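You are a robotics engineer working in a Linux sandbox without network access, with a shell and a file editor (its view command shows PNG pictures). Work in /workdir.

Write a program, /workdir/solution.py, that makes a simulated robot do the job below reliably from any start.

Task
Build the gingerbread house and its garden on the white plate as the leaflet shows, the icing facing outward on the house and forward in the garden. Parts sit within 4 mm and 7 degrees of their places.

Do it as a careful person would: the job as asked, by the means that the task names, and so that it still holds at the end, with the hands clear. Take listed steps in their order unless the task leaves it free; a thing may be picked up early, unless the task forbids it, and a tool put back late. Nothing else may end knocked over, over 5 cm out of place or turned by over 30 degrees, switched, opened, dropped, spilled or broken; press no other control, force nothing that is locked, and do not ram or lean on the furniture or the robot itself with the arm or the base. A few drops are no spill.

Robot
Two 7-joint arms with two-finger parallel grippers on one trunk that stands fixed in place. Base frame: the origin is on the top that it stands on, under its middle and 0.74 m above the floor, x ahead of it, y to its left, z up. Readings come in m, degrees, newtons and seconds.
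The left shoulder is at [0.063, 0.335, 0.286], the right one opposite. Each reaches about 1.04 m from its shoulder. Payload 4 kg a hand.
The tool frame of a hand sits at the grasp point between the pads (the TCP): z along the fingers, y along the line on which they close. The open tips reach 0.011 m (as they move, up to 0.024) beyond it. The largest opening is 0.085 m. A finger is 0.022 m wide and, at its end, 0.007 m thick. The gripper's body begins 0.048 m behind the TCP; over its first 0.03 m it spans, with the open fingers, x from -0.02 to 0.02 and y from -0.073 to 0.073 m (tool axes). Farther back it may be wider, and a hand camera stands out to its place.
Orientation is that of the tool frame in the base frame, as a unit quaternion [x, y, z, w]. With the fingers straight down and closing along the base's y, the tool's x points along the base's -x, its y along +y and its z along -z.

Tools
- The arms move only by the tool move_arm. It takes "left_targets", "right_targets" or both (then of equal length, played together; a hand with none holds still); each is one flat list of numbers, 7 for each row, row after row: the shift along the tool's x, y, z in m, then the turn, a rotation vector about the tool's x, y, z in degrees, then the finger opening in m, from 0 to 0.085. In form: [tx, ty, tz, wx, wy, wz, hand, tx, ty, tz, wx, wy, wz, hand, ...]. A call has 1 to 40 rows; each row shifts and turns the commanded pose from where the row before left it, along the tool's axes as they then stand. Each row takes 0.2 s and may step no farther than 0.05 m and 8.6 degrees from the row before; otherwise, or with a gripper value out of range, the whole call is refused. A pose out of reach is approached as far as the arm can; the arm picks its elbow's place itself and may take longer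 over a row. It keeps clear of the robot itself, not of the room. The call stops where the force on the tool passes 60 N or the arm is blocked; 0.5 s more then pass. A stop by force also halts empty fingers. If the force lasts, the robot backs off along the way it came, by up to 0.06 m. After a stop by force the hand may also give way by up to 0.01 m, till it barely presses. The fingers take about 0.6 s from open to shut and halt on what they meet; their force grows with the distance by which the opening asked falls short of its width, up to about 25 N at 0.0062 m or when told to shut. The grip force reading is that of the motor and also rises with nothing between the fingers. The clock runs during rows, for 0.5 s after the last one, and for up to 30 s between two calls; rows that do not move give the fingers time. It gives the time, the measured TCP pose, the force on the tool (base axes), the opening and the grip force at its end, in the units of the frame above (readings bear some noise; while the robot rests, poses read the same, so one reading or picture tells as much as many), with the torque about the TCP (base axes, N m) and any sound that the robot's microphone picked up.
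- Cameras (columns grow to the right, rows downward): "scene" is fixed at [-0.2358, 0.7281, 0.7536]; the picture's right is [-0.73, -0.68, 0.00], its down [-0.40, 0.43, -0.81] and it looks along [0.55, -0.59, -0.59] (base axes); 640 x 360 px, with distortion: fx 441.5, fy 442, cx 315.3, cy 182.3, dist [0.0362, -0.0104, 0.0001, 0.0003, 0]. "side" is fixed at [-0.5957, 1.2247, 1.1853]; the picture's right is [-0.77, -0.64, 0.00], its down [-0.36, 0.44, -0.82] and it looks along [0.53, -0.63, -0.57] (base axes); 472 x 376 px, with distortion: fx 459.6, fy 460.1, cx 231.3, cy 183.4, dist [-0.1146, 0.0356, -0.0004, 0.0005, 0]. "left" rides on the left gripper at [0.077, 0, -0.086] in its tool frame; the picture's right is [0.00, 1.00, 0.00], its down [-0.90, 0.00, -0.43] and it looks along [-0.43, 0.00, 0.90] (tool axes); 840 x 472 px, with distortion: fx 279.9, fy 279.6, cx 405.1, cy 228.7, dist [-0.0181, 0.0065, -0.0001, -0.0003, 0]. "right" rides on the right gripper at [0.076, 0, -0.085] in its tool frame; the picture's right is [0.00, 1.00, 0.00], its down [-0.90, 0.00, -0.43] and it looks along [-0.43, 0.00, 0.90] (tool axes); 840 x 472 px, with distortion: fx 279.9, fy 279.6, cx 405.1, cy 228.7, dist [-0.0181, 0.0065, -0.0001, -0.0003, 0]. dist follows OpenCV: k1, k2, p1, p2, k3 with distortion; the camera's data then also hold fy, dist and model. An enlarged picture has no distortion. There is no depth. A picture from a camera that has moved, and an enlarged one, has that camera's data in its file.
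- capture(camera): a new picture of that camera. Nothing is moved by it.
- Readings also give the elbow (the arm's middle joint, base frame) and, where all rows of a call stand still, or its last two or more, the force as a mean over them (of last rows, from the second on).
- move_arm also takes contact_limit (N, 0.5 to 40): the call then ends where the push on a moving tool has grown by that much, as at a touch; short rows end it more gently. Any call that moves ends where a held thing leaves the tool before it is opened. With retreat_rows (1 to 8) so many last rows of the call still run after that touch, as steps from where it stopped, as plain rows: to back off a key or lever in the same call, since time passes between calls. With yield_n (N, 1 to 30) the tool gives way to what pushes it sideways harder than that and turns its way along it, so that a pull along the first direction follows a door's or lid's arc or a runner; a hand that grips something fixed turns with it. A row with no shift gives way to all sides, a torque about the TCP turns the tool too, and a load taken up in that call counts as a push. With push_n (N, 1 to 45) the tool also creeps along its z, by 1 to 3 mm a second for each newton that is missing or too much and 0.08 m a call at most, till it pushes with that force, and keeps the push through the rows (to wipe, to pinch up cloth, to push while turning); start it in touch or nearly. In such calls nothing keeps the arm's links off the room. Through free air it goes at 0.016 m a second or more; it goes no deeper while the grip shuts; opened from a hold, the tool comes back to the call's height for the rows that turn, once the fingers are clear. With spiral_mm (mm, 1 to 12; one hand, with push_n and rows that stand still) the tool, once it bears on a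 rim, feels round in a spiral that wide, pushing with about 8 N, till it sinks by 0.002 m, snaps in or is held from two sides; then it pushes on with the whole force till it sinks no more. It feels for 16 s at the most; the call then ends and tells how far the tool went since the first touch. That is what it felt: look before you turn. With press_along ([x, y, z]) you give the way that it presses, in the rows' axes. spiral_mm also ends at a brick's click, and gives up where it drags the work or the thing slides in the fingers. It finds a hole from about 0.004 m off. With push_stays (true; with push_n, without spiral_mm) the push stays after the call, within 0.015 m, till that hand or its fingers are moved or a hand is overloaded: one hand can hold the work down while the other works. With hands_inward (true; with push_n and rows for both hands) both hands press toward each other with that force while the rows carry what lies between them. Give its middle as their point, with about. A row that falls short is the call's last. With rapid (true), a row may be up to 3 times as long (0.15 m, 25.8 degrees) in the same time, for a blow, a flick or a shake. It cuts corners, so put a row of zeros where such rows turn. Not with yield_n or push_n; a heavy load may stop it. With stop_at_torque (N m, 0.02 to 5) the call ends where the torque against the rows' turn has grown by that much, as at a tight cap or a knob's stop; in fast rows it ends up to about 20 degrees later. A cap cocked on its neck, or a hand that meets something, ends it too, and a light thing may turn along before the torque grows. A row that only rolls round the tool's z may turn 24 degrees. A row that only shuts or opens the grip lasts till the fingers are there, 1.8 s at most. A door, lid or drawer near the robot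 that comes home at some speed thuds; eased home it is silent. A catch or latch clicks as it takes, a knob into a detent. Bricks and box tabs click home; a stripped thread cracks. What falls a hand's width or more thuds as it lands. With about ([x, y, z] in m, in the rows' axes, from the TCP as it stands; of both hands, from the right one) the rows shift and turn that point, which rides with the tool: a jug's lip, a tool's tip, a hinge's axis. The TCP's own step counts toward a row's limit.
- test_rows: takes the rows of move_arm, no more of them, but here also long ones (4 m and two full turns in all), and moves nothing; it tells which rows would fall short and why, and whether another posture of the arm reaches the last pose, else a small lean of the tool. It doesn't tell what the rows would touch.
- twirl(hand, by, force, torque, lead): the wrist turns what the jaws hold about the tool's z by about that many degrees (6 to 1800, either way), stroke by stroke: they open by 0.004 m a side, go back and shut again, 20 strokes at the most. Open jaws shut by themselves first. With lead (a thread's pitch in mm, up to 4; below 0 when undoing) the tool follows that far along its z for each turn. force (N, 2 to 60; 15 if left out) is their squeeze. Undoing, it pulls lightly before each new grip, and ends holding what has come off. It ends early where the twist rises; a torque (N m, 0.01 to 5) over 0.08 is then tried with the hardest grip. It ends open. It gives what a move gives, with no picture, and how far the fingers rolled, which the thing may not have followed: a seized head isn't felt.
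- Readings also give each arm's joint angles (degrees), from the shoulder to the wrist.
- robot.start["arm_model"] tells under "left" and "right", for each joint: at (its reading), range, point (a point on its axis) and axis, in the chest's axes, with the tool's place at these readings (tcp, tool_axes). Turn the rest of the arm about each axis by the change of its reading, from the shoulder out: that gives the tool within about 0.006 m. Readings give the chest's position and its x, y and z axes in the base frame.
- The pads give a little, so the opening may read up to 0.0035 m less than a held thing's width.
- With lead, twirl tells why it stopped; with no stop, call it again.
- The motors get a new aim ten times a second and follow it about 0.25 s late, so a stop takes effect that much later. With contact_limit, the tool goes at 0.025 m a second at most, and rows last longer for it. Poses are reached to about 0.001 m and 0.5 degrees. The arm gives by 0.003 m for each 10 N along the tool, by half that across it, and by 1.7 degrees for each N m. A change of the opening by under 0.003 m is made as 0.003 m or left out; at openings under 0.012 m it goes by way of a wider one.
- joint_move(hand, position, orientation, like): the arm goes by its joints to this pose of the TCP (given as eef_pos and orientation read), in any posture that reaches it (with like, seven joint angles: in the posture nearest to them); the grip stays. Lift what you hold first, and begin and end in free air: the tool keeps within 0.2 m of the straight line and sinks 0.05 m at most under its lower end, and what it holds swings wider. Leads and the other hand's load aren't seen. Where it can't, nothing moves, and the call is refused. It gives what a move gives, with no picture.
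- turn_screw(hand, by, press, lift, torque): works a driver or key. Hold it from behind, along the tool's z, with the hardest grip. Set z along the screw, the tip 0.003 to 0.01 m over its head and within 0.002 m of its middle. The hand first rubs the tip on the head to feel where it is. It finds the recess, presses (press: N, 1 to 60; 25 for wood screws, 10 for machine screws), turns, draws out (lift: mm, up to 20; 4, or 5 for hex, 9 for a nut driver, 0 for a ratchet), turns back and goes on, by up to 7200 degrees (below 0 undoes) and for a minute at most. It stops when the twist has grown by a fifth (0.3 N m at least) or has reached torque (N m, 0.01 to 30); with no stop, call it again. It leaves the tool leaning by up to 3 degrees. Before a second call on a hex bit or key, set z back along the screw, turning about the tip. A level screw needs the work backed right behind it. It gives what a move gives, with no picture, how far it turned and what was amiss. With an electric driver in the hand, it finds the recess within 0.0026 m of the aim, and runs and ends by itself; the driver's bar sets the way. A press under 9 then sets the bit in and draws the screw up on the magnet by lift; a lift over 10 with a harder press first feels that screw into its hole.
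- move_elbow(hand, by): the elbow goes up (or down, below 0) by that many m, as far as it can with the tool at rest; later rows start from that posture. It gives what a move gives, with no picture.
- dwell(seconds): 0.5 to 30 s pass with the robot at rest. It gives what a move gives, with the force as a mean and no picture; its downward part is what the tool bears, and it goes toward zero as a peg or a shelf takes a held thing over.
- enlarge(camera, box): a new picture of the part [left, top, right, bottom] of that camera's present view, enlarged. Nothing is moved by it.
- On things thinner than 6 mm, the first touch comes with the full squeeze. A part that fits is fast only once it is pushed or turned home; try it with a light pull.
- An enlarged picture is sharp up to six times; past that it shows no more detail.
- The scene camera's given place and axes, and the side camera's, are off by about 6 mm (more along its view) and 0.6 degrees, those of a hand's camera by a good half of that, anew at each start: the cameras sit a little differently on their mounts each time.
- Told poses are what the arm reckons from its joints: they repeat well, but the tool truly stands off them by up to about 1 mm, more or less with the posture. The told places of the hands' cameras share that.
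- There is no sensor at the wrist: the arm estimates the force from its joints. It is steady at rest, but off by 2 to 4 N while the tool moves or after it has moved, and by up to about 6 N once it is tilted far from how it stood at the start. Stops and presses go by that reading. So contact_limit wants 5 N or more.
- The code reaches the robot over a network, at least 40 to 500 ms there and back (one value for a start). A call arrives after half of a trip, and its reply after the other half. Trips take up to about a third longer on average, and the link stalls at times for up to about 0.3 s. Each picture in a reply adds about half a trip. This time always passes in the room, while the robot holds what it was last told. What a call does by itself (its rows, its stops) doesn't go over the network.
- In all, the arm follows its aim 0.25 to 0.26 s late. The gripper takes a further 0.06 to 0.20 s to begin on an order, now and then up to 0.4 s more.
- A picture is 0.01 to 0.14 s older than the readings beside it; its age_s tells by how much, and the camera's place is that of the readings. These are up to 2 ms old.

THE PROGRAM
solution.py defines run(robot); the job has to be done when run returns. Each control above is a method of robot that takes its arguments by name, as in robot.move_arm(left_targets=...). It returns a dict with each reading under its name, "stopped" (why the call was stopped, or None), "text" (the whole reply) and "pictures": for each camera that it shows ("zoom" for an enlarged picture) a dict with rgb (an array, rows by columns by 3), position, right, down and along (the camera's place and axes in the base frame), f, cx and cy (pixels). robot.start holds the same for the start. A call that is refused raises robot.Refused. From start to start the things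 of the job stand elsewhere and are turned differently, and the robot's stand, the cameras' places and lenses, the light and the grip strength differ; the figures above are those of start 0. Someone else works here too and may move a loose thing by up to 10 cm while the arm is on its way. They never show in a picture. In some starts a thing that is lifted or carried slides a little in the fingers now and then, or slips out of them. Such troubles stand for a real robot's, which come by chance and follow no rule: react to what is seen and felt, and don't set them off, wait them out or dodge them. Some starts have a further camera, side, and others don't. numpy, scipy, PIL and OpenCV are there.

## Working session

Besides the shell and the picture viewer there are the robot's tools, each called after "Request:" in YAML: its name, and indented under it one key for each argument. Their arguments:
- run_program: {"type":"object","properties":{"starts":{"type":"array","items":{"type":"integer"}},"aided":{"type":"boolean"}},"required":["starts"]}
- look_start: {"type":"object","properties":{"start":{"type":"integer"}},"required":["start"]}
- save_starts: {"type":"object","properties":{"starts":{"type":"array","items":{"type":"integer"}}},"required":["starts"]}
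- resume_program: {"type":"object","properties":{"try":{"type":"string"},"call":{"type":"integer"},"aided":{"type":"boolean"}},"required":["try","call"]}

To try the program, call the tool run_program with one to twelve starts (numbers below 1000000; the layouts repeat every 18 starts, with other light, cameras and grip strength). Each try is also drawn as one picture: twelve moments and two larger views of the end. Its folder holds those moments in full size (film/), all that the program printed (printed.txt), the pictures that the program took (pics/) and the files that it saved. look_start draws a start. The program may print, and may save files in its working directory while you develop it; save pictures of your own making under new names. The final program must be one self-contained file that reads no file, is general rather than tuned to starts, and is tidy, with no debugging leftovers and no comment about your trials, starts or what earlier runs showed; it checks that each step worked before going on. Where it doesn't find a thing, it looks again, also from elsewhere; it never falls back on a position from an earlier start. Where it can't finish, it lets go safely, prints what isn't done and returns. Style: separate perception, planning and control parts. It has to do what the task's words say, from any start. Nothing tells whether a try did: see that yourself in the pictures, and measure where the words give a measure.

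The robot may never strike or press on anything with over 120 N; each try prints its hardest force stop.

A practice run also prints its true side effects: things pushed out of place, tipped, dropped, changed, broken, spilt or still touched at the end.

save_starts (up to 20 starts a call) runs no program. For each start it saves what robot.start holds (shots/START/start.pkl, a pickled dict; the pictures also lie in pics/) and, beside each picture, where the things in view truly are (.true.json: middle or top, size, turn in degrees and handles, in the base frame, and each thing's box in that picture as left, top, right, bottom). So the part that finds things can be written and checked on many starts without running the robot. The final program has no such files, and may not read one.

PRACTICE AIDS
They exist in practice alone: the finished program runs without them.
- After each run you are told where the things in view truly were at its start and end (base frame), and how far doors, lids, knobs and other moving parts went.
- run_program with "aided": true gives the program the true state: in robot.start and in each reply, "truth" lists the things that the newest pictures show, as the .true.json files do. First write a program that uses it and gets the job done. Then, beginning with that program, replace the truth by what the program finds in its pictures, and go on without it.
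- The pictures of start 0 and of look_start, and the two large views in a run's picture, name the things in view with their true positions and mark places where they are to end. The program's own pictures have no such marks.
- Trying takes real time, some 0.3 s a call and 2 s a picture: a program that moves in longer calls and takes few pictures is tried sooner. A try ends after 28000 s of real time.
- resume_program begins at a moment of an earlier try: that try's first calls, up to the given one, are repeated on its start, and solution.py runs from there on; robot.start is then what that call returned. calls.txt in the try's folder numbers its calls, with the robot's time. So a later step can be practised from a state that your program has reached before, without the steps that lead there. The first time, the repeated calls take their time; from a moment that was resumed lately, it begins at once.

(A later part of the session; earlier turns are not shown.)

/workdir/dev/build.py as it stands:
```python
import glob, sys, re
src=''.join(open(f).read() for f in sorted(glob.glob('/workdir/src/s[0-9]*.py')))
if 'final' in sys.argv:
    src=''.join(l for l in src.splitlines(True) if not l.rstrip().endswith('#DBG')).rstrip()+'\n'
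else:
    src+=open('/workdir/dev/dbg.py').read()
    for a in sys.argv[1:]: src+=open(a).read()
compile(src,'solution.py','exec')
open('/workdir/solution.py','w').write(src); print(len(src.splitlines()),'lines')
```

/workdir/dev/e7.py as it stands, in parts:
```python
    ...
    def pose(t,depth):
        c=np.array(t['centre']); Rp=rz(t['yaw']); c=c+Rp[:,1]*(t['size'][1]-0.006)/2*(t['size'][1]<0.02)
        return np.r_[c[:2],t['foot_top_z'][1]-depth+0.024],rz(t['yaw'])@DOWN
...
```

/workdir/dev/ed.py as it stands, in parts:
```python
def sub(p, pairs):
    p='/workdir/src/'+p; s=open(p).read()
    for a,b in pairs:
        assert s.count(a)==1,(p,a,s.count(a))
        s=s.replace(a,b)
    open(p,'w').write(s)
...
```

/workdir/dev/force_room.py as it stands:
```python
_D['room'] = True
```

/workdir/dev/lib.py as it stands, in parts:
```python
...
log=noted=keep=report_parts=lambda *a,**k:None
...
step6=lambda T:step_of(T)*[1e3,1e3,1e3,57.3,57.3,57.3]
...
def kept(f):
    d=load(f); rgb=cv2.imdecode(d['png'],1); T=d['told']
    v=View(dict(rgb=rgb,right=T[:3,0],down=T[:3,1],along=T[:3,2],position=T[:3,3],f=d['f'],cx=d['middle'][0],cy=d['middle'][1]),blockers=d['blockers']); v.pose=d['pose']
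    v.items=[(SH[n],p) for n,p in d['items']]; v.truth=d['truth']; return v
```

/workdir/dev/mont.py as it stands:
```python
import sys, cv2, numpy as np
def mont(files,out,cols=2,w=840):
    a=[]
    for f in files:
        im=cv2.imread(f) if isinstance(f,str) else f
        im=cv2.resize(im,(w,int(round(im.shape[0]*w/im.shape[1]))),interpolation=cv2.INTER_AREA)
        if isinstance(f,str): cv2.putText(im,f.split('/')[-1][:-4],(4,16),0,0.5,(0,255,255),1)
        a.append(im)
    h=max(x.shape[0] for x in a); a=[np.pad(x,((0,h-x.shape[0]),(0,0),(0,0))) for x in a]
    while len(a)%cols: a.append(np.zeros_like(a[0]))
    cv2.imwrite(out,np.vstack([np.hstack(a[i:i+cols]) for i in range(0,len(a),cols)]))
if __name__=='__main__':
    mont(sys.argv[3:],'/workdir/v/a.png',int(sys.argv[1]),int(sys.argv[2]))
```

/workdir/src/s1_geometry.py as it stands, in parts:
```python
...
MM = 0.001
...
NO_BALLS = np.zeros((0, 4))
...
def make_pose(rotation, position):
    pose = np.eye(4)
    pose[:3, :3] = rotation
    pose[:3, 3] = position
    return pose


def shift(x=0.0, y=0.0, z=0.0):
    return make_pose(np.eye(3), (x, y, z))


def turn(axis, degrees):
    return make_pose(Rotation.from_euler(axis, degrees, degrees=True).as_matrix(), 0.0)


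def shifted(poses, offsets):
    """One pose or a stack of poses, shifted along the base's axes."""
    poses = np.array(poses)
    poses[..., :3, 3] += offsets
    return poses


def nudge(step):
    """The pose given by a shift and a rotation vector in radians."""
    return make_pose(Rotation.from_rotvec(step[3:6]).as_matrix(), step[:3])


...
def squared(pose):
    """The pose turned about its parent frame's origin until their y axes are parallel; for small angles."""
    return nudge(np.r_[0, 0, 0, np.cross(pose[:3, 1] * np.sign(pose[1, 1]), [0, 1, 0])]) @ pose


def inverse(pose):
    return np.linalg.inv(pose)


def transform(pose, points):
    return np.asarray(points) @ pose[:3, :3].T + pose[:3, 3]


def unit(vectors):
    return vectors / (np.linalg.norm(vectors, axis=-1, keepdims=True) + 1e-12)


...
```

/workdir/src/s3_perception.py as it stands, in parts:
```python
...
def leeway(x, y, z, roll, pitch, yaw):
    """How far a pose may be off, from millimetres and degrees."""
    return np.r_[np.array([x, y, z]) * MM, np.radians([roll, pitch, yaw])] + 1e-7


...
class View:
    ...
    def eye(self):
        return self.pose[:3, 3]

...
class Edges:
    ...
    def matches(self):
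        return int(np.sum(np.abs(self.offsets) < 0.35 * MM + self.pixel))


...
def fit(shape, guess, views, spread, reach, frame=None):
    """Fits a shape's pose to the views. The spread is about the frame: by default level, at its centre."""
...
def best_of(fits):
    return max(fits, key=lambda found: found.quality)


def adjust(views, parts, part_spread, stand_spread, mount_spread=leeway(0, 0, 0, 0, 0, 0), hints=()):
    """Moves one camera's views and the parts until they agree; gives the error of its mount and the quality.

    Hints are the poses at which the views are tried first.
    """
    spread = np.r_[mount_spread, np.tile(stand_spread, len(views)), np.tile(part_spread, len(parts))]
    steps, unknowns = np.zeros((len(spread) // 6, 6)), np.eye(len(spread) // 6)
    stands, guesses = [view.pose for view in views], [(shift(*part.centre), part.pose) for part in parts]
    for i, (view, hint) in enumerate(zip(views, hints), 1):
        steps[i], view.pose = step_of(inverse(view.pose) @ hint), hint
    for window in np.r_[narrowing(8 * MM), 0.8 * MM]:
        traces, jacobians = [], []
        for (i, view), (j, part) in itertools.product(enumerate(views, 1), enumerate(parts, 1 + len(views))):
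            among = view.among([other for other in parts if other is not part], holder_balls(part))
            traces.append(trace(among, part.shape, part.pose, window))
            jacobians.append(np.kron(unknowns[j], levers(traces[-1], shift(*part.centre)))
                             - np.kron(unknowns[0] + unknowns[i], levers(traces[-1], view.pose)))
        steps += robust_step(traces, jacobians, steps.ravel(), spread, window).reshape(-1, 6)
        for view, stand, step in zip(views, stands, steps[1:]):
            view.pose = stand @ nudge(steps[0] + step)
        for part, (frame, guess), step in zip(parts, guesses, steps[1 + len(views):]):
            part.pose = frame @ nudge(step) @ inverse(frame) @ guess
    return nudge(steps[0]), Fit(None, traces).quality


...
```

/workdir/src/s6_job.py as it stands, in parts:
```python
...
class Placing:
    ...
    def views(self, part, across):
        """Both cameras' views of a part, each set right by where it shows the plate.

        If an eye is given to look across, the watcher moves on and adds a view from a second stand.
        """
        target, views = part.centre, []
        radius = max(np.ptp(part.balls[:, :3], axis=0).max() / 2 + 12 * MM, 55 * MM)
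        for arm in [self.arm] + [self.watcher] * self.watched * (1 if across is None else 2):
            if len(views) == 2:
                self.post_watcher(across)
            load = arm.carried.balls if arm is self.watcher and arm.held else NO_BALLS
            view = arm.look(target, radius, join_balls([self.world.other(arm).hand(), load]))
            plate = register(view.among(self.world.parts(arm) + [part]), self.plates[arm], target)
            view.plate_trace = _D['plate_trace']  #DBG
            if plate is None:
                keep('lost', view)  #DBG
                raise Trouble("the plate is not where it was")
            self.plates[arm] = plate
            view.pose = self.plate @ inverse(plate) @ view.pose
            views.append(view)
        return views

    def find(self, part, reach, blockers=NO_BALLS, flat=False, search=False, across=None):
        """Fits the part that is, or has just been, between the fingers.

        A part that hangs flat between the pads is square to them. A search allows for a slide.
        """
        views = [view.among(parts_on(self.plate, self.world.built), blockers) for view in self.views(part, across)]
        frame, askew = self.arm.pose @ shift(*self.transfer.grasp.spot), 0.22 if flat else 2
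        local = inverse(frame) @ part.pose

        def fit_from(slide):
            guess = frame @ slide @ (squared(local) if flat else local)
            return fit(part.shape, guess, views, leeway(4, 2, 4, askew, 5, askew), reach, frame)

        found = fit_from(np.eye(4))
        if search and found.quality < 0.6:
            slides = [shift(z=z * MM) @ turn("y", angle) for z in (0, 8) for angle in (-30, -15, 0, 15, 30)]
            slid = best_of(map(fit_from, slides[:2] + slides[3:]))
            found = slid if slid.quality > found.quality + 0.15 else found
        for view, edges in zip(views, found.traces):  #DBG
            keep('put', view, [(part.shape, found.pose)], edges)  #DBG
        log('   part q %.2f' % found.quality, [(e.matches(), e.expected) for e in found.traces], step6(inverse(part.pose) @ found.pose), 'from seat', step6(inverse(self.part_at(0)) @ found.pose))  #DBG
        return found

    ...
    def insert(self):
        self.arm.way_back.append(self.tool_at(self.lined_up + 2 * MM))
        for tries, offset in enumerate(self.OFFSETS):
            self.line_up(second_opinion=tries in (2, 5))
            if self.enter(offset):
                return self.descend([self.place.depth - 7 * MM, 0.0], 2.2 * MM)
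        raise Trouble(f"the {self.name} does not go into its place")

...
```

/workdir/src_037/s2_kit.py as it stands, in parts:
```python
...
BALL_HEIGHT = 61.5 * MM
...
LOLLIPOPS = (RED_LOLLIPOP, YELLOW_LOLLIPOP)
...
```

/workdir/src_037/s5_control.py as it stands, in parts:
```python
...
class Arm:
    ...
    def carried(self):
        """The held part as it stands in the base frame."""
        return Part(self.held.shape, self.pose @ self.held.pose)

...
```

```bash
cd /workdir; cat > dev/stickfit.py <<'EOF'
import sys,re; sys.path.insert(0,'/workdir/dev')
from lib import *
def cases(d):
    on=False; ks=[]
    for l in open(d+'/log.txt'):
        if '] == ' in l: on='lollipop' in l; ks=[]
        m=re.search(r'> (k\d+_put)',l)
        if m: ks.append(m[1])
        if 'part q' in l:
            if on: yield ks,l
            ks=[]
def sidesteps(pose,views):
    ball=shift(*transform(pose,[0,0,BALL_HEIGHT])); out=[]
    for view in views[:2]:
        sight=unit(ball[:3,3]-view.eye); aside=unit(np.cross(pose[:3,2],sight))
        for s in (-1,1):
            out.append(shifted(pose,s*5.5*MM*aside))
            out.append(ball@nudge(np.r_[0,0,0,s*np.radians(5.5)*np.cross(pose[:3,2],aside)])@inverse(ball)@pose)
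    return out
if __name__=='__main__':
  for d in sys.argv[1:]:
    for ks,l in cases(d):
        vs=[kept(f'{d}/{k}.pkl') for k in ks]; shape,pose=vs[0].items[0]
        tool=vs[0].pose@inverse(make_pose(np.column_stack([[0,1,0],unit(np.array([-.9,0,-.43])),unit(np.array([-.43,0,.9]))]),np.array([.077,0,-.086])))
        frame=make_pose(tool[:3,:3],transform(pose,[0,0,BALL_HEIGHT]))
        f=lambda g:fit(shape,g,vs,leeway(4,2,4,2,5,2),3*MM,frame)
        t=time.time(); a=f(pose)
        if a.quality<0.85:
            b=best_of(map(f,sidesteps(pose,vs)))
            print(d[-12:],ks[0],'q %.2f'%a.quality,[(e.matches(),e.expected) for e in a.traces],'alt %.2f'%b.quality,[(e.matches(),e.expected) for e in b.traces],step6(inverse(a.pose)@b.pose)[:5],'***' if b.quality>a.quality+0.08 else '','%.1fs'%(time.time()-t),flush=True)
EOF
python3 dev/stickfit.py runs/038_start153 | head -30
```

```text
038_start153 k132_put q 0.79 [(89, 108), (73, 96)] alt 0.81 [(89, 108), (76, 96)] [ 0.01 -0.06  0.02 -0.07 -0.02]  0.7s
038_start153 k136_put q 0.81 [(84, 109), (69, 80)] alt 0.83 [(85, 109), (71, 80)] [-0.04  0.04  0.01 -0.05  0.13]  0.7s
038_start153 k138_put q 0.83 [(76, 95), (56, 64)] alt 0.84 [(77, 94), (56, 64)] [ 0.    0.   -0.01  0.01  0.01]  0.7s
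038_start153 k140_put q 0.74 [(51, 76), (77, 96)] alt 0.75 [(51, 77), (77, 94)] [-0.13 -0.09 -0.   -0.1   0.05]  0.7s
038_start153 k160_put q 0.68 [(90, 118), (13, 33)] alt 0.81 [(93, 116), (30, 35)] [-5.7   0.14  1.08 -0.2   0.73] *** 0.7s
038_start153 k162_put q 0.54 [(88, 118), (33, 106)] alt 0.83 [(88, 115), (91, 100)] [-5.8  -0.27  1.27 -0.75  0.22] *** 0.7s
038_start153 k164_put q 0.54 [(83, 117), (36, 105)] alt 0.78 [(90, 118), (81, 100)] [-5.91  0.24 -0.01  0.18  0.4 ] *** 0.7s
038_start153 k166_put q 0.56 [(81, 109), (34, 95)] alt 0.84 [(97, 120), (88, 99)] [-5.85  0.03  0.41 -0.08  0.22] *** 0.7s
038_start153 k168_put q 0.54 [(83, 119), (38, 106)] alt 0.83 [(89, 119), (93, 99)] [-5.74 -0.01  0.49 -0.23  0.22] *** 0.8s
038_start153 k170_put q 0.60 [(88, 107), (34, 98)] alt 0.85 [(95, 117), (85, 94)] [-5.93 -0.07  0.02 -0.06  0.28] *** 0.7s
038_start153 k172_put q 0.44 [(86, 118), (23, 108), (32, 98)] alt 0.83 [(85, 116), (87, 96), (69, 78)] [-5.63 -0.4   0.87 -0.73 -1.68] *** 1.1s
038_start153 k175_put q 0.63 [(86, 111), (40, 89)] alt 0.79 [(85, 118), (69, 77)] [-5.86 -0.29 -0.06 -0.43 -1.64] *** 0.8s
038_start153 k177_put q 0.53 [(81, 120), (36, 101)] alt 0.77 [(86, 120), (66, 78)] [-6.   -0.16 -0.1  -0.06 -2.07] *** 0.9s
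038_start153 k179_put q 0.54 [(81, 120), (39, 102)] alt 0.76 [(82, 117), (66, 77)] [-5.97 -0.   -0.37  0.18 -4.59] *** 0.8s
038_start153 k181_put q 0.48 [(74, 119), (31, 101)] alt 0.78 [(84, 117), (69, 78)] [-5.9  -0.14 -0.85 -0.13 -6.45] *** 0.8s
038_start153 k183_put q 0.46 [(67, 121), (38, 106)] alt 0.77 [(82, 116), (68, 78)] [-5.88 -0.23 -0.41 -0.91 -6.66] *** 0.8s
038_start153 k185_put q 0.44 [(71, 121), (32, 111)] alt 0.64 [(101, 121), (35, 90)] [-6.23 -0.02 -0.66  0.01 -2.96] *** 0.7s
038_start153 k187_put q 0.40 [(62, 121), (32, 113)] alt 0.58 [(93, 121), (35, 100)] [-6.82 -0.12 -1.24  0.1  -0.19] *** 0.7s
038_start153 k189_put q 0.33 [(53, 121), (25, 119)] alt 0.56 [(96, 121), (25, 96)] [-5.71 -0.12 -2.91  0.47 -6.64] *** 0.7s
038_start153 k191_put q 0.24 [(44, 121), (33, 118), (7, 111)] alt 0.36 [(59, 121), (36, 97), (22, 103)] [-5.92 -0.15 -0.72  0.62 -4.09] *** 1.1s
038_start153 k195_put q 0.82 [(93, 119), (39, 42)] alt 0.74 [(105, 119), (15, 43)] [-9.58  0.05  1.6   0.03 10.13]  0.8s
038_start153 k197_put q 0.85 [(101, 120), (30, 35)] alt 0.85 [(102, 121), (29, 34)] [ 0.    0.    0.08  0.12 -0.03]  0.7s
038_start153 k199_put q 0.57 [(81, 121), (39, 88)] alt 0.82 [(89, 121), (80, 85)] [-6.58 -0.14  0.78 -0.18  6.35] *** 0.8s
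038_start153 k201_put q 0.56 [(76, 121), (40, 85)] alt 0.75 [(75, 121), (80, 85)] [-6.42 -0.06  0.32 -0.09  5.77] *** 0.7s
038_start153 k203_put q 0.55 [(73, 113), (33, 78)] alt 0.80 [(88, 121), (77, 85)] [-6.48 -0.27  0.08 -0.36  6.03] *** 0.8s
038_start153 k205_put q 0.56 [(79, 121), (37, 87)] alt 0.79 [(84, 121), (78, 84)] [-6.69 -0.28  0.77 -0.41  6.28] *** 0.8s
038_start153 k207_put q 0.62 [(78, 113), (39, 75)] alt 0.80 [(87, 121), (76, 82)] [-7.08 -0.16  0.2  -0.21  6.47] *** 0.8s
038_start153 k209_put q 0.49 [(77, 121), (34, 85), (26, 71)] alt 0.84 [(89, 121), (75, 82), (70, 75)] [-7.06 -0.34  0.55 -0.45  6.32] *** 1.2s
038_start153 k212_put q 0.58 [(71, 112), (31, 64)] alt 0.78 [(87, 121), (66, 75)] [-7.73 -0.27  0.07 -0.24  7.21] *** 0.8s
038_start153 k214_put q 0.59 [(81, 121), (33, 72)] alt 0.81 [(86, 121), (73, 75)] [-6.97 -0.24  0.98 -0.34  6.1 ] *** 0.8sTraceback (most recent call last):
  File "/workdir/dev/stickfit.py", line 30, in <module>
    print(d[-12:],ks[0],'q %.2f'%a.quality,[(e.matches(),e.expected) for e in a.traces],'alt %.2f'%b.quality,[(e.matches(),e.expected) for e in b.traces],step6(inverse(a.pose)@b.pose)[:5],'***' if b.quality>a.quality+0.08 else '','%.1fs'%(time.time()-t),flush=True)
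    ~~~~~^^^^^^^^^^^^^^^^^^^^^^^^^^^^^^^^^^^^^^^^^^^^^^^^^^^^^^^^^^^^^^^^^^^^^^^^^^^^^^^^^^^^^^^^^^^^^^^^^^^^^^^^^^^^^^^^^^^^^^^^^^^^^^^^^^^^^^^^^^^^^^^^^^^^^^^^^^^^^^^^^^^^^^^^^^^^^^^^^^^^^^^^^^^^^^^^^^^^^^^^^^^^^^^^^^^^^^^^^^^^^^^^^^^^^^^^^^^^^^^^^^^^^^^^^^^^^^^^
BrokenPipeError: [Errno 32] Broken pipe
Exception ignored on flushing sys.stdout:
BrokenPipeError: [Errno 32] Broken pipe
```

```bash
cd /workdir; python3 dev/stickfit.py $(ls -d runs/03[3458]_* | grep -v 038_start153) > v/stick.txt 2>&1; wc -l v/stick.txt; grep -c '\*\*\*' v/stick.txt; grep '\*\*\*' v/stick.txt; awk '{print $4}' v/stick.txt | sort | uniq -c | awk '{printf "%s:%s ",$2,$1}'
```

```text
307 v/stick.txt
1
033_start111 k180_put q 0.75 [(48, 48), (75, 116)] alt 0.88 [(48, 48), (73, 90)] [ 2.44 -4.99  0.22 -4.64 -2.3 ] *** 0.6s
0.54:1 0.61:1 0.62:1 0.65:1 0.66:1 0.67:2 0.69:3 0.70:7 0.71:5 0.72:10 0.73:7 0.74:15 0.75:14 0.76:14 0.77:17 0.78:18 0.79:23 0.80:33 0.81:34 0.82:26 0.83:27 0.84:28 0.85:19 
```

```bash
cd /workdir; grep -n -B8 -A8 "k180_put" runs/033_start111/log.txt | cut -c1-200; python3 dev/mont.py 2 700 runs/033_start111/k180_put.jpg runs/033_start111/k181_put.jpg; awk '{for(i=1;i<=NF;i++) if($i=="alt"){d=$(i+1)-$4; if(d>0.03) print}}' v/stick.txt
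```

```text
605-[1393 c618]    > k178_put
606-[1393 c618]    > k179_put
607-[1393 c618]    part q 0.75 [(50, 68), (54, 71)] [ 0.22  1.27  0.55  1.28 -0.24 -0.35] from seat [-0.19  0.99  7.84  1.4  -0.06 -0.28]
608-[1393 c618]   enter rise -0.1 far 0.8
609-[1397 c619]     h 4.5 lag 0.5 push 2.7 [-0.22  0.79  0.49  0.12  0.18  0.07] F [ 0.8 -0.2  2. ] g 23.3/2.2
610-[1398 c620]     h 0.6 lag 0.8 push 4.8 [-0.13 -0.16  0.79  0.12  0.18  0.07] F [ 0.5 -0.6  4.1] g 23.3/2.4
611-[1403 c623]    plate q 1.00 n 131 [-0.13 -0.02  0.13  0.    0.   -0.01]
612-[1403 c624]    plate q 0.98 n 87 [ 0.01 -0.02  0.02  0.03  0.02  0.01]
613:[1403 c624]    > k180_put
614-[1403 c624]    > k181_put
615-[1403 c624]    part q 0.79 [(48, 48), (74, 107)] [-2.61  6.22  1.44  1.53  2.54 -0.14] from seat [-2.71  6.13  1.31  1.53  2.55 -0.13]
616-[1422 c632]    > k182_view
617-[1428 c635]    > k183_view
618-[1434 c638]    > k184_view
619-[1441 c641]    > k185_view
620-[1441 c641]    plate q 0.95 n 357 [-0.49 -0.11  0.21 -0.07 -0.06  0.01]
621-[1441 c641]    plate q 0.92 n 354 [-0.58  0.23  0.1   0.05 -0.05 -0.01]
033_start110 k150_put q 0.74 [(25, 48), (93, 112)] alt 0.77 [(28, 50), (96, 111)] [-3.49 -2.94 -0.07 -2.72  3.4 ]  0.7s
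033_start111 k180_put q 0.75 [(48, 48), (75, 116)] alt 0.88 [(48, 48), (73, 90)] [ 2.44 -4.99  0.22 -4.64 -2.3 ] *** 0.6s
033_start114 k138_put q 0.84 [(48, 52), (72, 91)] alt 0.88 [(46, 48), (74, 88)] [ 2.77  5.06  0.31  4.68 -2.54]  0.7s
034_start121 k194_put q 0.83 [(95, 117), (86, 100)] alt 0.86 [(102, 119), (86, 100)] [-0.01  0.02 -0.03 -0.09  0.  ]  0.8s
034_start127 k126_put q 0.82 [(86, 116), (93, 101)] alt 0.85 [(91, 116), (93, 101)] [0.01 0.02 0.03 0.04 0.01]  0.8s
034_start132 k126_put q 0.74 [(78, 98), (66, 97)] alt 0.78 [(83, 97), (70, 100)] [-0.05 -0.04 -0.92  0.12  0.09]  0.7s
035_start125 k210_put q 0.73 [(30, 59), (94, 112)] alt 0.79 [(31, 53), (97, 110)] [ 1.21  1.47  0.23  1.26 -1.14]  0.7s
035_start125 k214_put q 0.72 [(35, 53), (78, 104)] alt 0.75 [(32, 49), (75, 94)] [ 3.98  4.99  0.28  4.69 -3.76]  0.8s
035_start136 k160_put q 0.71 [(83, 120), (75, 103)] alt 0.78 [(89, 120), (84, 103)] [-2.35 -0.64  0.17 -0.66  2.27]  0.8s
```

View /workdir/v/a.png

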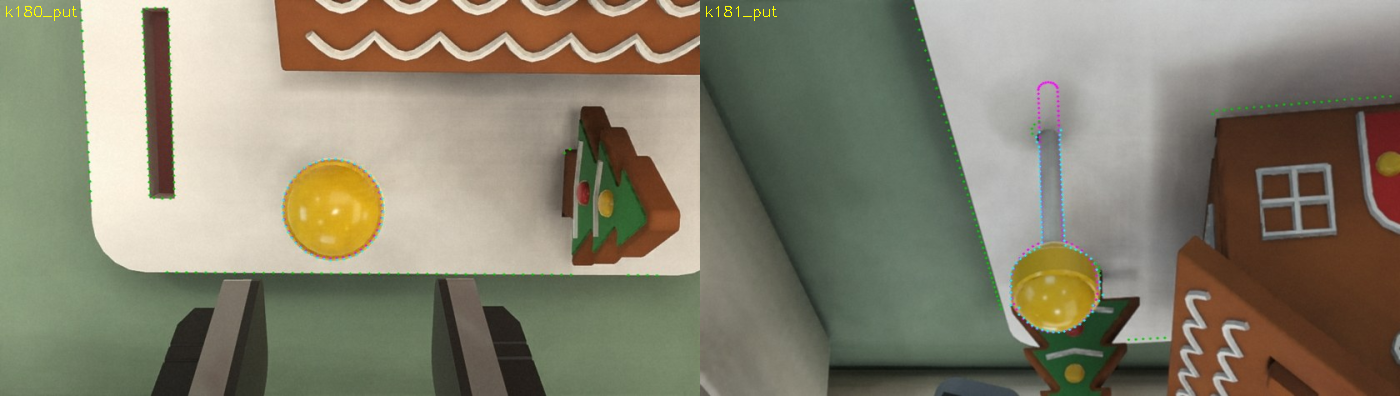

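```bash
cd /workdir/dev; cat > /tmp/e.py <<'EOF'
import sys; sys.path.insert(0,'/workdir/dev')
from ed import *
sub('s3_perception.py',[('''def adjust(views, parts, part_spread''','''def sidesteps(pose, views):
    """A lollipop's poses with its stick, or only its tip, one width aside: a fit may have mixed up its two edges."""
    ball, axis = shift(*transform(pose, [0, 0, BALL_HEIGHT])), pose[:3, 2]
    for view, side in itertools.product(views[:2], (-1, 1)):
        aside = side * 5.5 * MM * unit(np.cross(axis, ball[:3, 3] - view.eye))
        yield shifted(pose, aside)
        yield ball @ nudge(np.r_[0, 0, 0, np.cross(aside, axis) / BALL_HEIGHT]) @ inverse(ball) @ pose


def adjust(views, parts, part_spread''')])
sub('s6_job.py',[('''        local = inverse(frame) @ part.pose

        def fit_from(slide):
            guess = frame @ slide @ (squared(local) if flat else local)
            return fit(part.shape, guess, views, leeway(4, 2, 4, askew, 5, askew), reach, frame)

        found = fit_from(np.eye(4))
        if search and found.quality < 0.6:
            slides = [shift(z=z * MM) @ turn("y", angle) for z in (0, 8) for angle in (-30, -15, 0, 15, 30)]
            slid = best_of(map(fit_from, slides[:2] + slides[3:]))
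            found = slid if slid.quality > found.quality + 0.15 else found
''','''        local = squared(inverse(frame) @ part.pose) if flat else inverse(frame) @ part.pose

        def fit_from(guess):
            return fit(part.shape, guess, views, leeway(4, 2, 4, askew, 5, askew), reach, frame)

        found = fit_from(frame @ local)
        if search and found.quality < 0.6:
            slides = [shift(z=z * MM) @ turn("y", angle) for z in (0, 8) for angle in (-30, -15, 0, 15, 30)]
            slid = best_of(fit_from(frame @ slide @ local) for slide in slides[:2] + slides[3:])
            found = slid if slid.quality > found.quality + 0.15 else found
        if part.shape in LOLLIPOPS and found.quality < 0.8:
            beside = best_of(map(fit_from, sidesteps(found.pose, views)))
            log('   sidestep %.2f -> %.2f' % (found.quality, beside.quality), step6(inverse(found.pose) @ beside.pose), 'TAKEN' * (beside.quality > found.quality + 0.08))  #DBG
            found = beside if beside.quality > found.quality + 0.08 else found
'''),
('''            load = arm.carried.balls if arm is self.watcher and arm.held else NO_BALLS''','''            load = arm.carried.balls + [0, 0, 0, 4 * MM] if arm is self.watcher and arm.held else NO_BALLS''')])
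EOF
python3 /tmp/e.py; cd ..; cat src/s5_control.py
```

```text
# ==================================================================================================
# Control
# ==================================================================================================

TOUCH = 6.0
WEAK_GRIP = 1.4
GIVE_PER_NEWTON = 0.35 * MM


class Trouble(Exception):
    """A step did not work out."""


class Arm:
    """One arm with its gripper and camera.

    Its aim is the pose that it should have. The pose that the robot is commanded differs from that
    by the error which the arm has shown lately. Its way back leads from the work to free air.
    """

    def __init__(self, robot, side):
        self.robot, self.side = robot, side
        self.kinematics = Kinematics(robot.start, side)
        self.note(robot.start)
        self.start_from(self.pose)
        self.opening, self.held, self.way_back = WIDE_OPEN, None, []
        self.lens = View(robot.start["pictures"][side])
        self.mount, self.correction = inverse(self.pose) @ self.lens.told, np.eye(4)

    def note(self, reply):
        position, orientation, joints, force, self.gap, self.squeeze = (
            reply[f"{self.side}_{name}"]
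            for name in ("eef_pos", "orientation", "joint angles", "ft_force", "finger_gap", "gripper_force"))
        self.pose = make_pose(Rotation.from_quat(orientation).as_matrix(), position)
        self.joints, self.force, self.stopped = np.radians(joints), np.array(force), reply["stopped"]
        noted(self, reply)  #DBG

    def start_from(self, pose):
        self.aim, self.command, self.errors = pose, pose, [np.zeros(6)]

    # ---- Where it is ----

    @property
    def camera(self):
        return self.mount @ self.correction

    @property
    def eye(self):
        return transform(self.pose, self.camera[:3, 3])

    @property
    def carried(self):
        """The held part as it stands in the base frame."""
        return Part(self.held.shape, self.pose @ self.held.pose)

    def in_tool(self):
        return join_balls([hand_balls(self.opening), self.held.balls if self.held else NO_BALLS])

    def balls(self, postures=None):
        """The whole arm with what it holds, as it stands or in all of some postures."""
        postures = self.joints[None] if postures is None else postures
        return join_balls([*self.kinematics.body(postures, self.in_tool()), self.kinematics.column])

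    def hand(self, back=1.0):
        """The hand as it stands, from the tips to so far behind the tool's origin."""
        balls = hand_balls(self.gap)
        return move_balls(self.pose, balls[balls[:, 2] > -back])

    # ---- Looking ----

    def look(self, target, radius, blockers=NO_BALLS):
        """An enlarged view of all that lies within a radius of the target."""
        local = transform(inverse(self.pose @ self.camera), target)
        size = np.array(self.lens.rgb.shape[1::-1])
        scale = self.lens.f / max(local[2], 0.05)
        half = size * np.clip(scale * radius / size[1], 1 / 12, 0.499)
        middle = np.clip(scale * local[:2] + self.lens.middle, half, size - half)
        box = np.round(np.r_[middle - half, middle + half]).astype(int).tolist()
        picture = self.robot.enlarge(camera=self.side, box=box)["pictures"]["zoom"]
        return View(picture, self.correction, join_balls([self.hand(80 * MM), blockers]))

    # ---- Moving ----

    def follow(self, route):
        """Moves through the postures of a route, by the joints; false if the robot finds no way to one of them."""
        for first, last in zip(route, route[1:]):
            count = int(np.ceil(np.degrees(np.abs(last - first)[:6].max()) / 50 + 1e-3))
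            for joints in np.linspace(first, last, count + 1)[1:]:
                pose = self.kinematics.forward(joints[None])[0][0]
                try:
                    self.note(self.robot.joint_move(
                        hand=self.side, position=pose[:3, 3].tolist(), like=np.degrees(joints).tolist(),
                        orientation=Rotation.from_matrix(pose[:3, :3]).as_quat().tolist()))
                except self.robot.Refused:
                    return False
                self.start_from(pose)
                self.check()
                if self.stopped:
                    raise Trouble(f"the {self.side} arm was stopped on its way")
        return True

    def move(self, goal, pace=25 * MM, **options):
        """Moves the tool in a straight line, by so much a row; false if something stopped it."""
        whole = step_of(inverse(self.command) @ goal @ nudge(-np.median(self.errors[-7:], axis=0)))
        count = min(int(max(length(whole[:3]) / pace, np.degrees(length(whole[3:])) / 5)) + 1, 40)
        rows, command = [], self.command
        for share in np.arange(1, count + 1) / count:
            step = step_of(inverse(command) @ self.command @ nudge(share * whole))
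            along, about = np.round(step[:3], 4), np.round(np.degrees(step[3:]), 1)
            command = command @ nudge(np.r_[along, np.radians(about)])
            rows.append([*along, *about, self.opening])
        self.play(rows, **options)
        self.aim, self.command = goal, command
        self.errors.append(step_of(inverse(command) @ self.pose))
        self.check()
        return not self.stopped

    def advance(self, goal, pace=25 * MM, **options):
        """Moves toward the work and remembers the way back."""
        self.way_back.append(self.aim)
        return self.move(goal, pace, **options)

    def feel_toward(self, goal):
        """Advances gently; false at a touch.

        As the force reading wanders, a stop counts only if it comes again or the tool then stays short of its goal.
        """
        if self.advance(goal, contact_limit=TOUCH):
            return True
        return self.move(goal, contact_limit=TOUCH) and dot((goal - self.pose)[:3, 3], goal[:3, 2]) < 1.5 * MM

    def withdraw(self):
        """Goes back the way it came, and up to free air."""
        while self.way_back:
            self.move(self.way_back.pop(), 8 * MM)
        above = aloft(self.aim, self.in_tool())
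        if above[2, 3] > self.aim[2, 3] + MM:
            self.move(above, 15 * MM)

    def play(self, rows, **options):
        self.note(self.robot.move_arm(**{f"{self.side}_targets": np.ravel(rows).tolist()}, **options))

    def check(self):
        """Takes note of a stop, of a pose that was not reached and of a load that is lost."""
        if not self.stopped and length((self.pose - self.command)[:3, 3]) > 10 * MM:
            self.stopped = "fell short"
        if self.stopped:
            self.start_from(self.pose)
        if self.held and "left the tool" in str(self.stopped):
            self.note_loss()

    def note_loss(self):
        name = self.held.shape.name
        self.release()
        raise Trouble(f"the {name} slipped out of the fingers")

    # ---- Gripping ----

    def set_opening(self, *openings):
        self.opening = openings[-1]
        self.play([[0, 0, 0, 0, 0, 0, opening] for opening in openings for _ in range(2)])
        self.check()

    def grip(self, grip):
        """Shuts the fingers by stages; true if they hold.

        The parts are brittle, so the opening asked stays within a millimetre of the narrowest that has been read.
        The jaws stop a little differently each time, so they shut anew until they press about as hard as they can.
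        """
        narrowest, touches, misses = grip.width + 2.2 * MM, 0, 0
        for _ in range(24):
            asked = min(grip.width, narrowest) - (0.6 + 0.1 * (misses // 2)) * MM
            asked = max(asked, narrowest - 0.9 * MM, grip.least)
            self.set_opening(asked + 5 * MM, asked)
            log('   grip %.1f -> %.1f %.1f N' % (asked / MM, self.gap / MM, self.squeeze))  #DBG
            touched = self.squeeze > WEAK_GRIP / 2
            misses = 0 if self.gap < narrowest else misses + (not touched)
            narrowest = min(narrowest, self.gap)
            if not grip.least - 0.4 * MM <= self.gap < asked + 4 * MM:
                break
            square = asked < grip.width - 0.35 * MM or touches > 4
            if square and self.squeeze >= max(grip.firm - 0.3 * touches, WEAK_GRIP):
                return True
            touches += touched
        self.set_opening(max(self.gap, grip.width) + OPEN_BY)
        return False

    def release(self):
        self.held = None
        self.set_opening(self.gap + OPEN_BY)
```

```bash
cd /workdir; python3 dev/build.py dev/force_room.py
```

```text
2247 lines
```

Request:
run_program:
  starts: [153,156,151,155]

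```text
start 153: the program ran to its end; ended at 1305 s after 771 calls; force stops 0; side effects: none; picture: runs/039_start153/film.png
truly, at the start (base frame, m): building plate middle [0.275, 0.008, 0.008], turned -82.0 degrees; door gable middle [0.368, 0.384, 0.063], turned -90.0 degrees; window gable middle [0.443, 0.384, 0.063], turned -90.0 degrees; side wall biscuit middle [0.299, 0.384, 0.037], turned -90.0 degrees; side wall biscuit middle [0.234, 0.384, 0.037], turned -90.0 degrees; biscuit tree middle [0.403, -0.212, 0.043], turned -91.0 degrees; biscuit tree middle [0.401, -0.297, 0.043], turned -91.0 degrees; gingerbread man middle [0.4, -0.382, 0.04], turned -91.0 degrees; biscuit fence middle [0.224, -0.214, 0.026], turned -91.0 degrees; biscuit fence middle [0.309, -0.215, 0.026], turned -91.0 degrees; roof biscuit middle [0.411, 0.249, 0.016], turned -90.0 degrees; roof biscuit middle [0.267, 0.249, 0.016], turned -90.0 degrees; candy stick middle [0.266, -0.39, 0.021], turned -91.0 degrees; red lollipop middle [0.369, -0.26, 0.014], turned -77.0 degrees; yellow lollipop middle [0.232, -0.314, 0.042], turned -91.0 degrees; yellow t-shirt middle [0.589, 0.03, 0.04], its own corners (two of the hem, then the upper outer ends) [[0.508, 0.035, 0.007], [0.584, 0.053, 0.006], [0.605, -0.068, 0.006], [0.528, 0.103, 0.008]], the middle of its top edge [0.681, -0.023, 0.007], 17% lying open
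truly, at the end (base frame, m): building plate middle [0.275, 0.008, 0.008], turned -82.0 degrees; door gable middle [0.255, 0.005, 0.063], turned -82.0 degrees; window gable middle [0.35, 0.018, 0.063], turned 98.0 degrees; side wall biscuit middle [0.309, -0.034, 0.037], turned 8.0 degrees; side wall biscuit middle [0.296, 0.058, 0.037], turned -172.0 degrees; biscuit tree middle [0.309, 0.109, 0.043], turned -82.0 degrees; biscuit tree middle [0.336, -0.081, 0.043], turned -82.0 degrees; gingerbread man middle [0.196, -0.004, 0.04], turned -82.0 degrees; biscuit fence middle [0.187, 0.069, 0.026], turned -82.0 degrees; biscuit fence middle [0.208, -0.075, 0.026], turned -82.0 degrees; roof biscuit middle [0.297, 0.049, 0.099], turned -82.0 degrees; roof biscuit middle [0.308, -0.026, 0.099], turned 98.0 degrees; candy stick middle [0.303, 0.012, 0.126], turned -82.0 degrees; red lollipop middle [0.241, 0.102, 0.042], turned -10.0 degrees; yellow lollipop middle [0.269, -0.092, 0.042], turned -112.0 degrees; leaflet middle [0.59, 0.41, 0.133], turned -90.0 degrees
The house and its garden are built.

start 156: the program ran to its end; ended at 1404 s after 795 calls; force stops 0; side effects: none; picture: runs/039_start156/film.png
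truly, at the start (base frame, m): building plate middle [0.324, -0.04, 0.008], turned -98.0 degrees; door gable middle [0.368, 0.334, 0.063], turned -90.0 degrees; window gable middle [0.443, 0.334, 0.063], turned -90.0 degrees; side wall biscuit middle [0.299, 0.334, 0.037], turned -90.0 degrees; side wall biscuit middle [0.234, 0.334, 0.037], turned -90.0 degrees; biscuit tree middle [0.41, -0.264, 0.043], turned -87.0 degrees; biscuit tree middle [0.414, -0.349, 0.043], turned -87.0 degrees; gingerbread man middle [0.418, -0.434, 0.04], turned -87.0 degrees; biscuit fence middle [0.232, -0.277, 0.026], turned -87.0 degrees; biscuit fence middle [0.316, -0.273, 0.026], turned -87.0 degrees; roof biscuit middle [0.411, 0.199, 0.016], turned -90.0 degrees; roof biscuit middle [0.267, 0.199, 0.016], turned -90.0 degrees; candy stick middle [0.284, -0.45, 0.021], turned -87.0 degrees; red lollipop middle [0.368, -0.377, 0.014], turned 72.0 degrees; yellow lollipop middle [0.246, -0.376, 0.042], turned -87.0 degrees; blue biscuit tray middle [0.32, -0.353, 0.01], turned -87.0 degrees
truly, at the end (base frame, m): building plate middle [0.324, -0.04, 0.008], turned -98.0 degrees; door gable middle [0.305, -0.037, 0.063], turned -98.0 degrees; window gable middle [0.399, -0.051, 0.063], turned 82.0 degrees; side wall biscuit middle [0.359, 0.002, 0.037], turned 171.0 degrees; side wall biscuit middle [0.345, -0.09, 0.037], turned -9.0 degrees; biscuit tree middle [0.358, -0.142, 0.043], turned -98.0 degrees; biscuit tree middle [0.386, 0.048, 0.043], turned -98.0 degrees; gingerbread man middle [0.246, -0.029, 0.04], turned -98.0 degrees; biscuit fence middle [0.236, -0.101, 0.026], turned -99.0 degrees; biscuit fence middle [0.258, 0.044, 0.026], turned -98.0 degrees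; roof biscuit middle [0.347, -0.082, 0.099], turned -98.0 degrees; roof biscuit middle [0.357, -0.006, 0.099], turned -98.0 degrees; candy stick middle [0.352, -0.044, 0.126], turned 82.0 degrees; red lollipop middle [0.318, 0.063, 0.042], turned -19.0 degrees; yellow lollipop middle [0.29, -0.134, 0.042], turned 114.0 degrees
Setback: the roof is not where it was
The house and its garden are built.

start 151: the program ran to its end; ended at 1500 s after 812 calls; force stops 0; side effects: none; picture: runs/039_start151/film.png
truly, at the start (base frame, m): building plate middle [0.264, -0.049, 0.008], turned -91.0 degrees; door gable middle [0.318, 0.334, 0.063], turned -90.0 degrees; window gable middle [0.393, 0.334, 0.063], turned -90.0 degrees; side wall biscuit middle [0.249, 0.334, 0.037], turned -90.0 degrees; side wall biscuit middle [0.184, 0.334, 0.037], turned -90.0 degrees; biscuit tree middle [0.38, -0.26, 0.043], turned -92.0 degrees; biscuit tree middle [0.377, -0.345, 0.043], turned -92.0 degrees; gingerbread man middle [0.375, -0.43, 0.04], turned -92.0 degrees; biscuit fence middle [0.201, -0.26, 0.026], turned -92.0 degrees; biscuit fence middle [0.286, -0.262, 0.026], turned -92.0 degrees; roof biscuit middle [0.361, 0.199, 0.016], turned -90.0 degrees; roof biscuit middle [0.217, 0.199, 0.016], turned -90.0 degrees; candy stick middle [0.241, -0.436, 0.021], turned -92.0 degrees; red lollipop middle [0.34, -0.295, 0.014], turned 62.0 degrees; yellow lollipop middle [0.208, -0.36, 0.042], turned -92.0 degrees; yellow t-shirt middle [0.539, -0.02, 0.04], its own corners (two of the hem, then the upper outer ends) [[0.458, -0.015, 0.007], [0.534, 0.003, 0.006], [0.555, -0.118, 0.006], [0.478, 0.053, 0.008]], the middle of its top edge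 [0.631, -0.073, 0.007], 17% lying open
truly, at the end (base frame, m): building plate middle [0.264, -0.049, 0.008], turned -91.0 degrees; door gable middle [0.244, -0.048, 0.063], turned -91.0 degrees; window gable middle [0.34, -0.05, 0.063], turned 89.0 degrees; side wall biscuit middle [0.291, -0.096, 0.037], turned -1.0 degrees; side wall biscuit middle [0.293, -0.003, 0.037], turned 179.0 degrees; biscuit tree middle [0.315, 0.046, 0.043], turned -91.0 degrees; biscuit tree middle [0.311, -0.146, 0.043], turned -91.0 degrees; gingerbread man middle [0.185, -0.047, 0.04], turned -91.0 degrees; biscuit fence middle [0.188, 0.025, 0.026], turned -91.0 degrees; biscuit fence middle [0.185, -0.12, 0.026], turned -91.0 degrees; roof biscuit middle [0.293, -0.011, 0.099], turned -91.0 degrees; roof biscuit middle [0.291, -0.087, 0.099], turned 89.0 degrees; candy stick middle [0.293, -0.049, 0.126], turned -91.0 degrees; red lollipop middle [0.248, 0.049, 0.042], turned -42.0 degrees; yellow lollipop middle [0.242, -0.147, 0.042], turned 126.0 degrees; leaflet middle [0.54, 0.36, 0.133], turned -90.0 degrees
The house and its garden are built.

start 155: the program ran to its end; ended at 1543 s after 797 calls; force stops 0; side effects: none; picture: runs/039_start155/film.png
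truly, at the start (base frame, m): building plate middle [0.211, -0.05, 0.008], turned 102.0 degrees; door gable middle [0.318, 0.334, 0.063], turned -90.0 degrees; window gable middle [0.393, 0.334, 0.063], turned -90.0 degrees; side wall biscuit middle [0.249, 0.334, 0.037], turned -90.0 degrees; side wall biscuit middle [0.184, 0.334, 0.037], turned -90.0 degrees; biscuit tree middle [0.381, -0.274, 0.043], turned -90.0 degrees; biscuit tree middle [0.38, -0.359, 0.043], turned -90.0 degrees; gingerbread man middle [0.38, -0.444, 0.04], turned -90.0 degrees; biscuit fence middle [0.202, -0.278, 0.026], turned -90.0 degrees; biscuit fence middle [0.287, -0.278, 0.026], turned -90.0 degrees; roof biscuit middle [0.361, 0.199, 0.016], turned -90.0 degrees; roof biscuit middle [0.217, 0.199, 0.016], turned -90.0 degrees; candy stick middle [0.246, -0.453, 0.021], turned -90.0 degrees; red lollipop middle [0.341, -0.355, 0.014], turned 138.0 degrees; yellow lollipop middle [0.211, -0.378, 0.042], turned -90.0 degrees; yellow t-shirt middle [0.539, -0.02, 0.04], its own corners (two of the hem, then the upper outer ends) [[0.458, -0.015, 0.007], [0.534, 0.003, 0.006], [0.555, -0.118, 0.006], [0.478, 0.053, 0.008]], the middle of its top edge [0.631, -0.073, 0.007], 17% lying open
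truly, at the end (base frame, m): building plate middle [0.211, -0.05, 0.008], turned 102.0 degrees; door gable middle [0.23, -0.045, 0.063], turned 102.0 degrees; window gable middle [0.137, -0.066, 0.063], turned -78.0 degrees; side wall biscuit middle [0.174, -0.01, 0.037], turned -168.0 degrees; side wall biscuit middle [0.193, -0.101, 0.037], turned 12.0 degrees; biscuit tree middle [0.184, -0.154, 0.043], turned 102.0 degrees; biscuit tree middle [0.143, 0.034, 0.043], turned 102.0 degrees; gingerbread man middle [0.288, -0.032, 0.04], turned 102.0 degrees; biscuit fence middle [0.272, 0.038, 0.026], turned 103.0 degrees; biscuit fence middle [0.303, -0.104, 0.026], turned 102.0 degrees; roof biscuit middle [0.192, -0.093, 0.099], turned 102.0 degrees; roof biscuit middle [0.175, -0.018, 0.099], turned -78.0 degrees; candy stick middle [0.184, -0.056, 0.126], turned -78.0 degrees; red lollipop middle [0.251, -0.141, 0.042], turned -21.0 degrees; yellow lollipop middle [0.21, 0.05, 0.042], turned -90.0 degrees; leaflet middle [0.54, 0.36, 0.133], turned -90.0 degrees
The house and its garden are built.
```

```bash
cd /workdir; grep -h "TAKEN\|TROUBLE\|STOPPED\|REOPEN" runs/039_*/log.txt | cut -c1-200; for d in runs/039_*; do echo $d $(grep -c sidestep $d/log.txt) $(grep -c "enter rise" $d/log.txt); done; python3 dev/near.py 039 2>&1 | tail -30
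```

```text
[ 503 c284] TROUBLE the roof is not where it was
runs/039_start151 2 22
runs/039_start153 4 17
runs/039_start155 2 19
runs/039_start156 1 16
039_start156 roof [ 503 c284]   pick look q 0.01 n 187 [-0.    0.03 -0.   -0.   -0.   -0.  ]
039_start156 roof [ 503 c284] TROUBLE the roof is not where it was
window gable             entry tries {1: 2, 3: 1, 4: 1} grip cycles med 5 max 6
side wall                entry tries {1: 7, 2: 1} grip cycles med 5 max 7
door gable               entry tries {1: 1, 2: 2, 5: 1} grip cycles med 4 max 4
roof                     entry tries {0: 1, 1: 7, 2: 1} grip cycles med 4 max 6
candy stick              entry tries {1: 4} grip cycles med 3 max 4
tree                     entry tries {1: 7, 2: 1} grip cycles med 4 max 5
yellow lollipop          entry tries {1: 4} grip cycles med 5 max 7
fence                    entry tries {0: 2, 1: 7, 2: 1} grip cycles med 3 max 6
red lollipop (stick)     entry tries {0: 2} grip cycles med 4 max 5
red lollipop             entry tries {0: 2, 1: 4} grip cycles med 5 max 9
gingerbread man          entry tries {0: 2, 1: 1, 2: 3} grip cycles med 4 max 8
```

View /workdir/runs/039_start153/film.png

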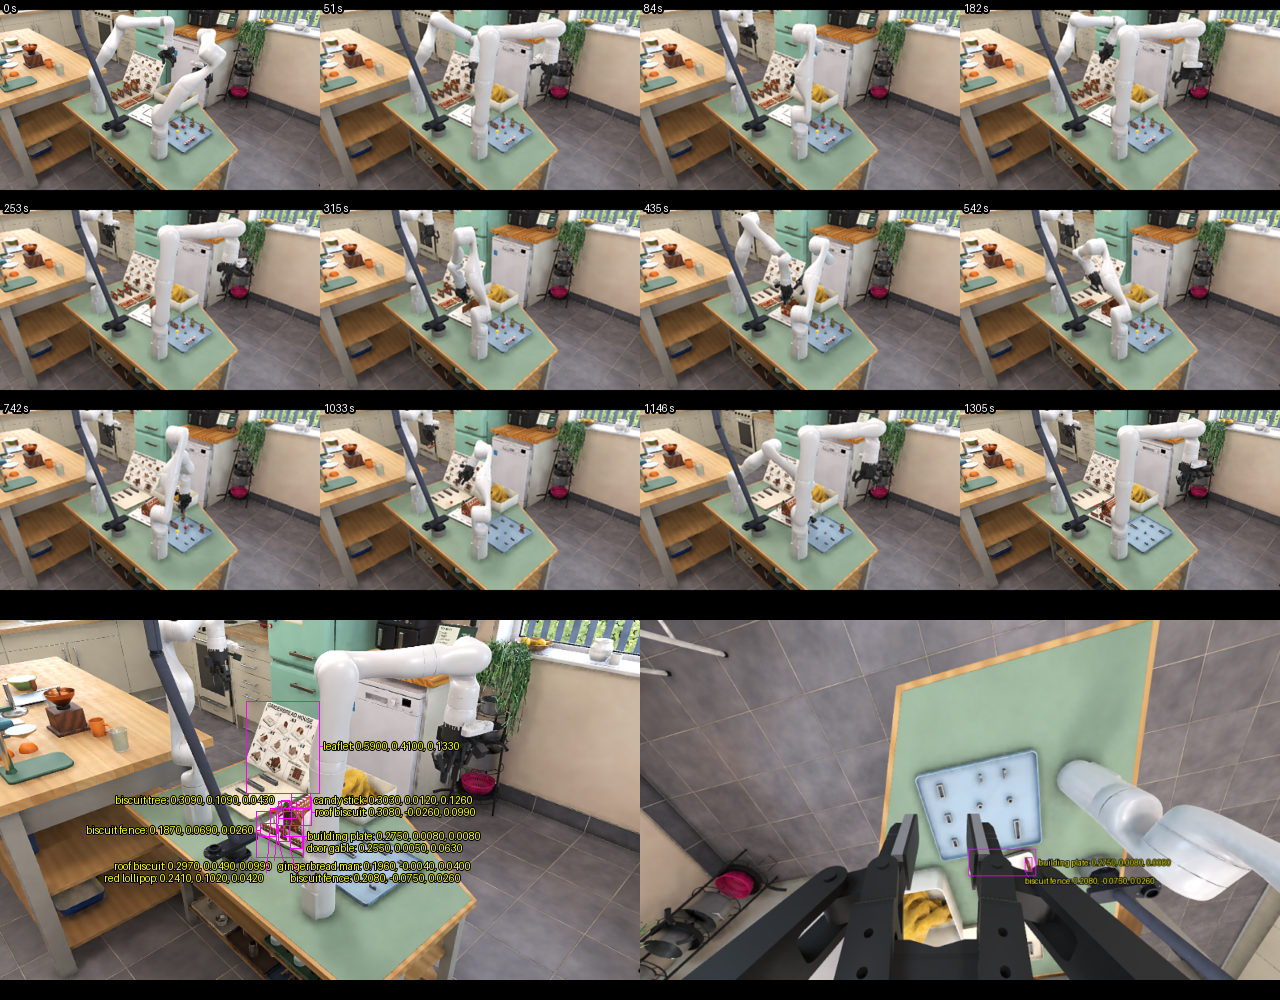

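```bash
cd /workdir; cp -r src src_040; python3 dev/build.py final; python3 - <<'EOF'
import importlib.util,re
s=open('/workdir/solution.py').read()
print('long lines',[i+1 for i,l in enumerate(s.splitlines()) if len(l)>120])
print(re.findall(r'.*(?:DBG|\blog\(|\bkeep\(|_D\[|truth|open\(|pickle|trial|start \d).*',s))
sp=importlib.util.spec_from_file_location('s','/workdir/solution.py'); m=importlib.util.module_from_spec(sp)
import sys; sys.modules['s']=m; sp.loader.exec_module(m); print(m.run)
EOF
python3 -m pyflakes solution.py 2>&1 | head; sed -n 1,40p solution.py; free -m
```

```text
2146 lines
long lines []
['    red, green, blue = np.moveaxis(np.log(np.maximum(smooth - 0.6 * np.percentile(smooth, 0.3), 0) + 6), 2, 0)', '        "tone": np.log(cv2.GaussianBlur(rgb, (0, 0), 1.5) + 10),', '    above = cv2.GaussianBlur(np.log(np.nan_to_num(above, nan=np.nanmedian(above)) + 20), (0, 0), 0.8)']
<function run at 0x7f94893594e0>
python3.13: No module named pyflakes
"""Builds the gingerbread house and its garden on the white plate, as the leaflet shows.

One arm carries each part while the other watches it from the side. The part is measured against
the plate in both hand cameras, lowered into its place by feel, released and then checked.

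Sections: geometry, the kit, perception, planning, control, the job.
Lengths are in metres, poses are 4 x 4 matrices and angles are in degrees unless noted.
"""
import copy
import itertools
from collections import Counter
from dataclasses import dataclass, field

import cv2
import numpy as np
from scipy.spatial import cKDTree
from scipy.spatial.transform import Rotation

MM = 0.001
UP = np.array([0.0, 0.0, 1.0])
NO_BALLS = np.zeros((0, 4))


# ==================================================================================================
# Geometry
# ==================================================================================================

def make_pose(rotation, position):
    pose = np.eye(4)
    pose[:3, :3] = rotation
    pose[:3, 3] = position
    return pose


def shift(x=0.0, y=0.0, z=0.0):
    return make_pose(np.eye(3), (x, y, z))


def turn(axis, degrees):
    return make_pose(Rotation.from_euler(axis, degrees, degrees=True).as_matrix(), 0.0)
               total        used        free      shared  buff/cache   available
Mem:            3984         441        3417          13         401        3542
Swap:              0           0           0
```

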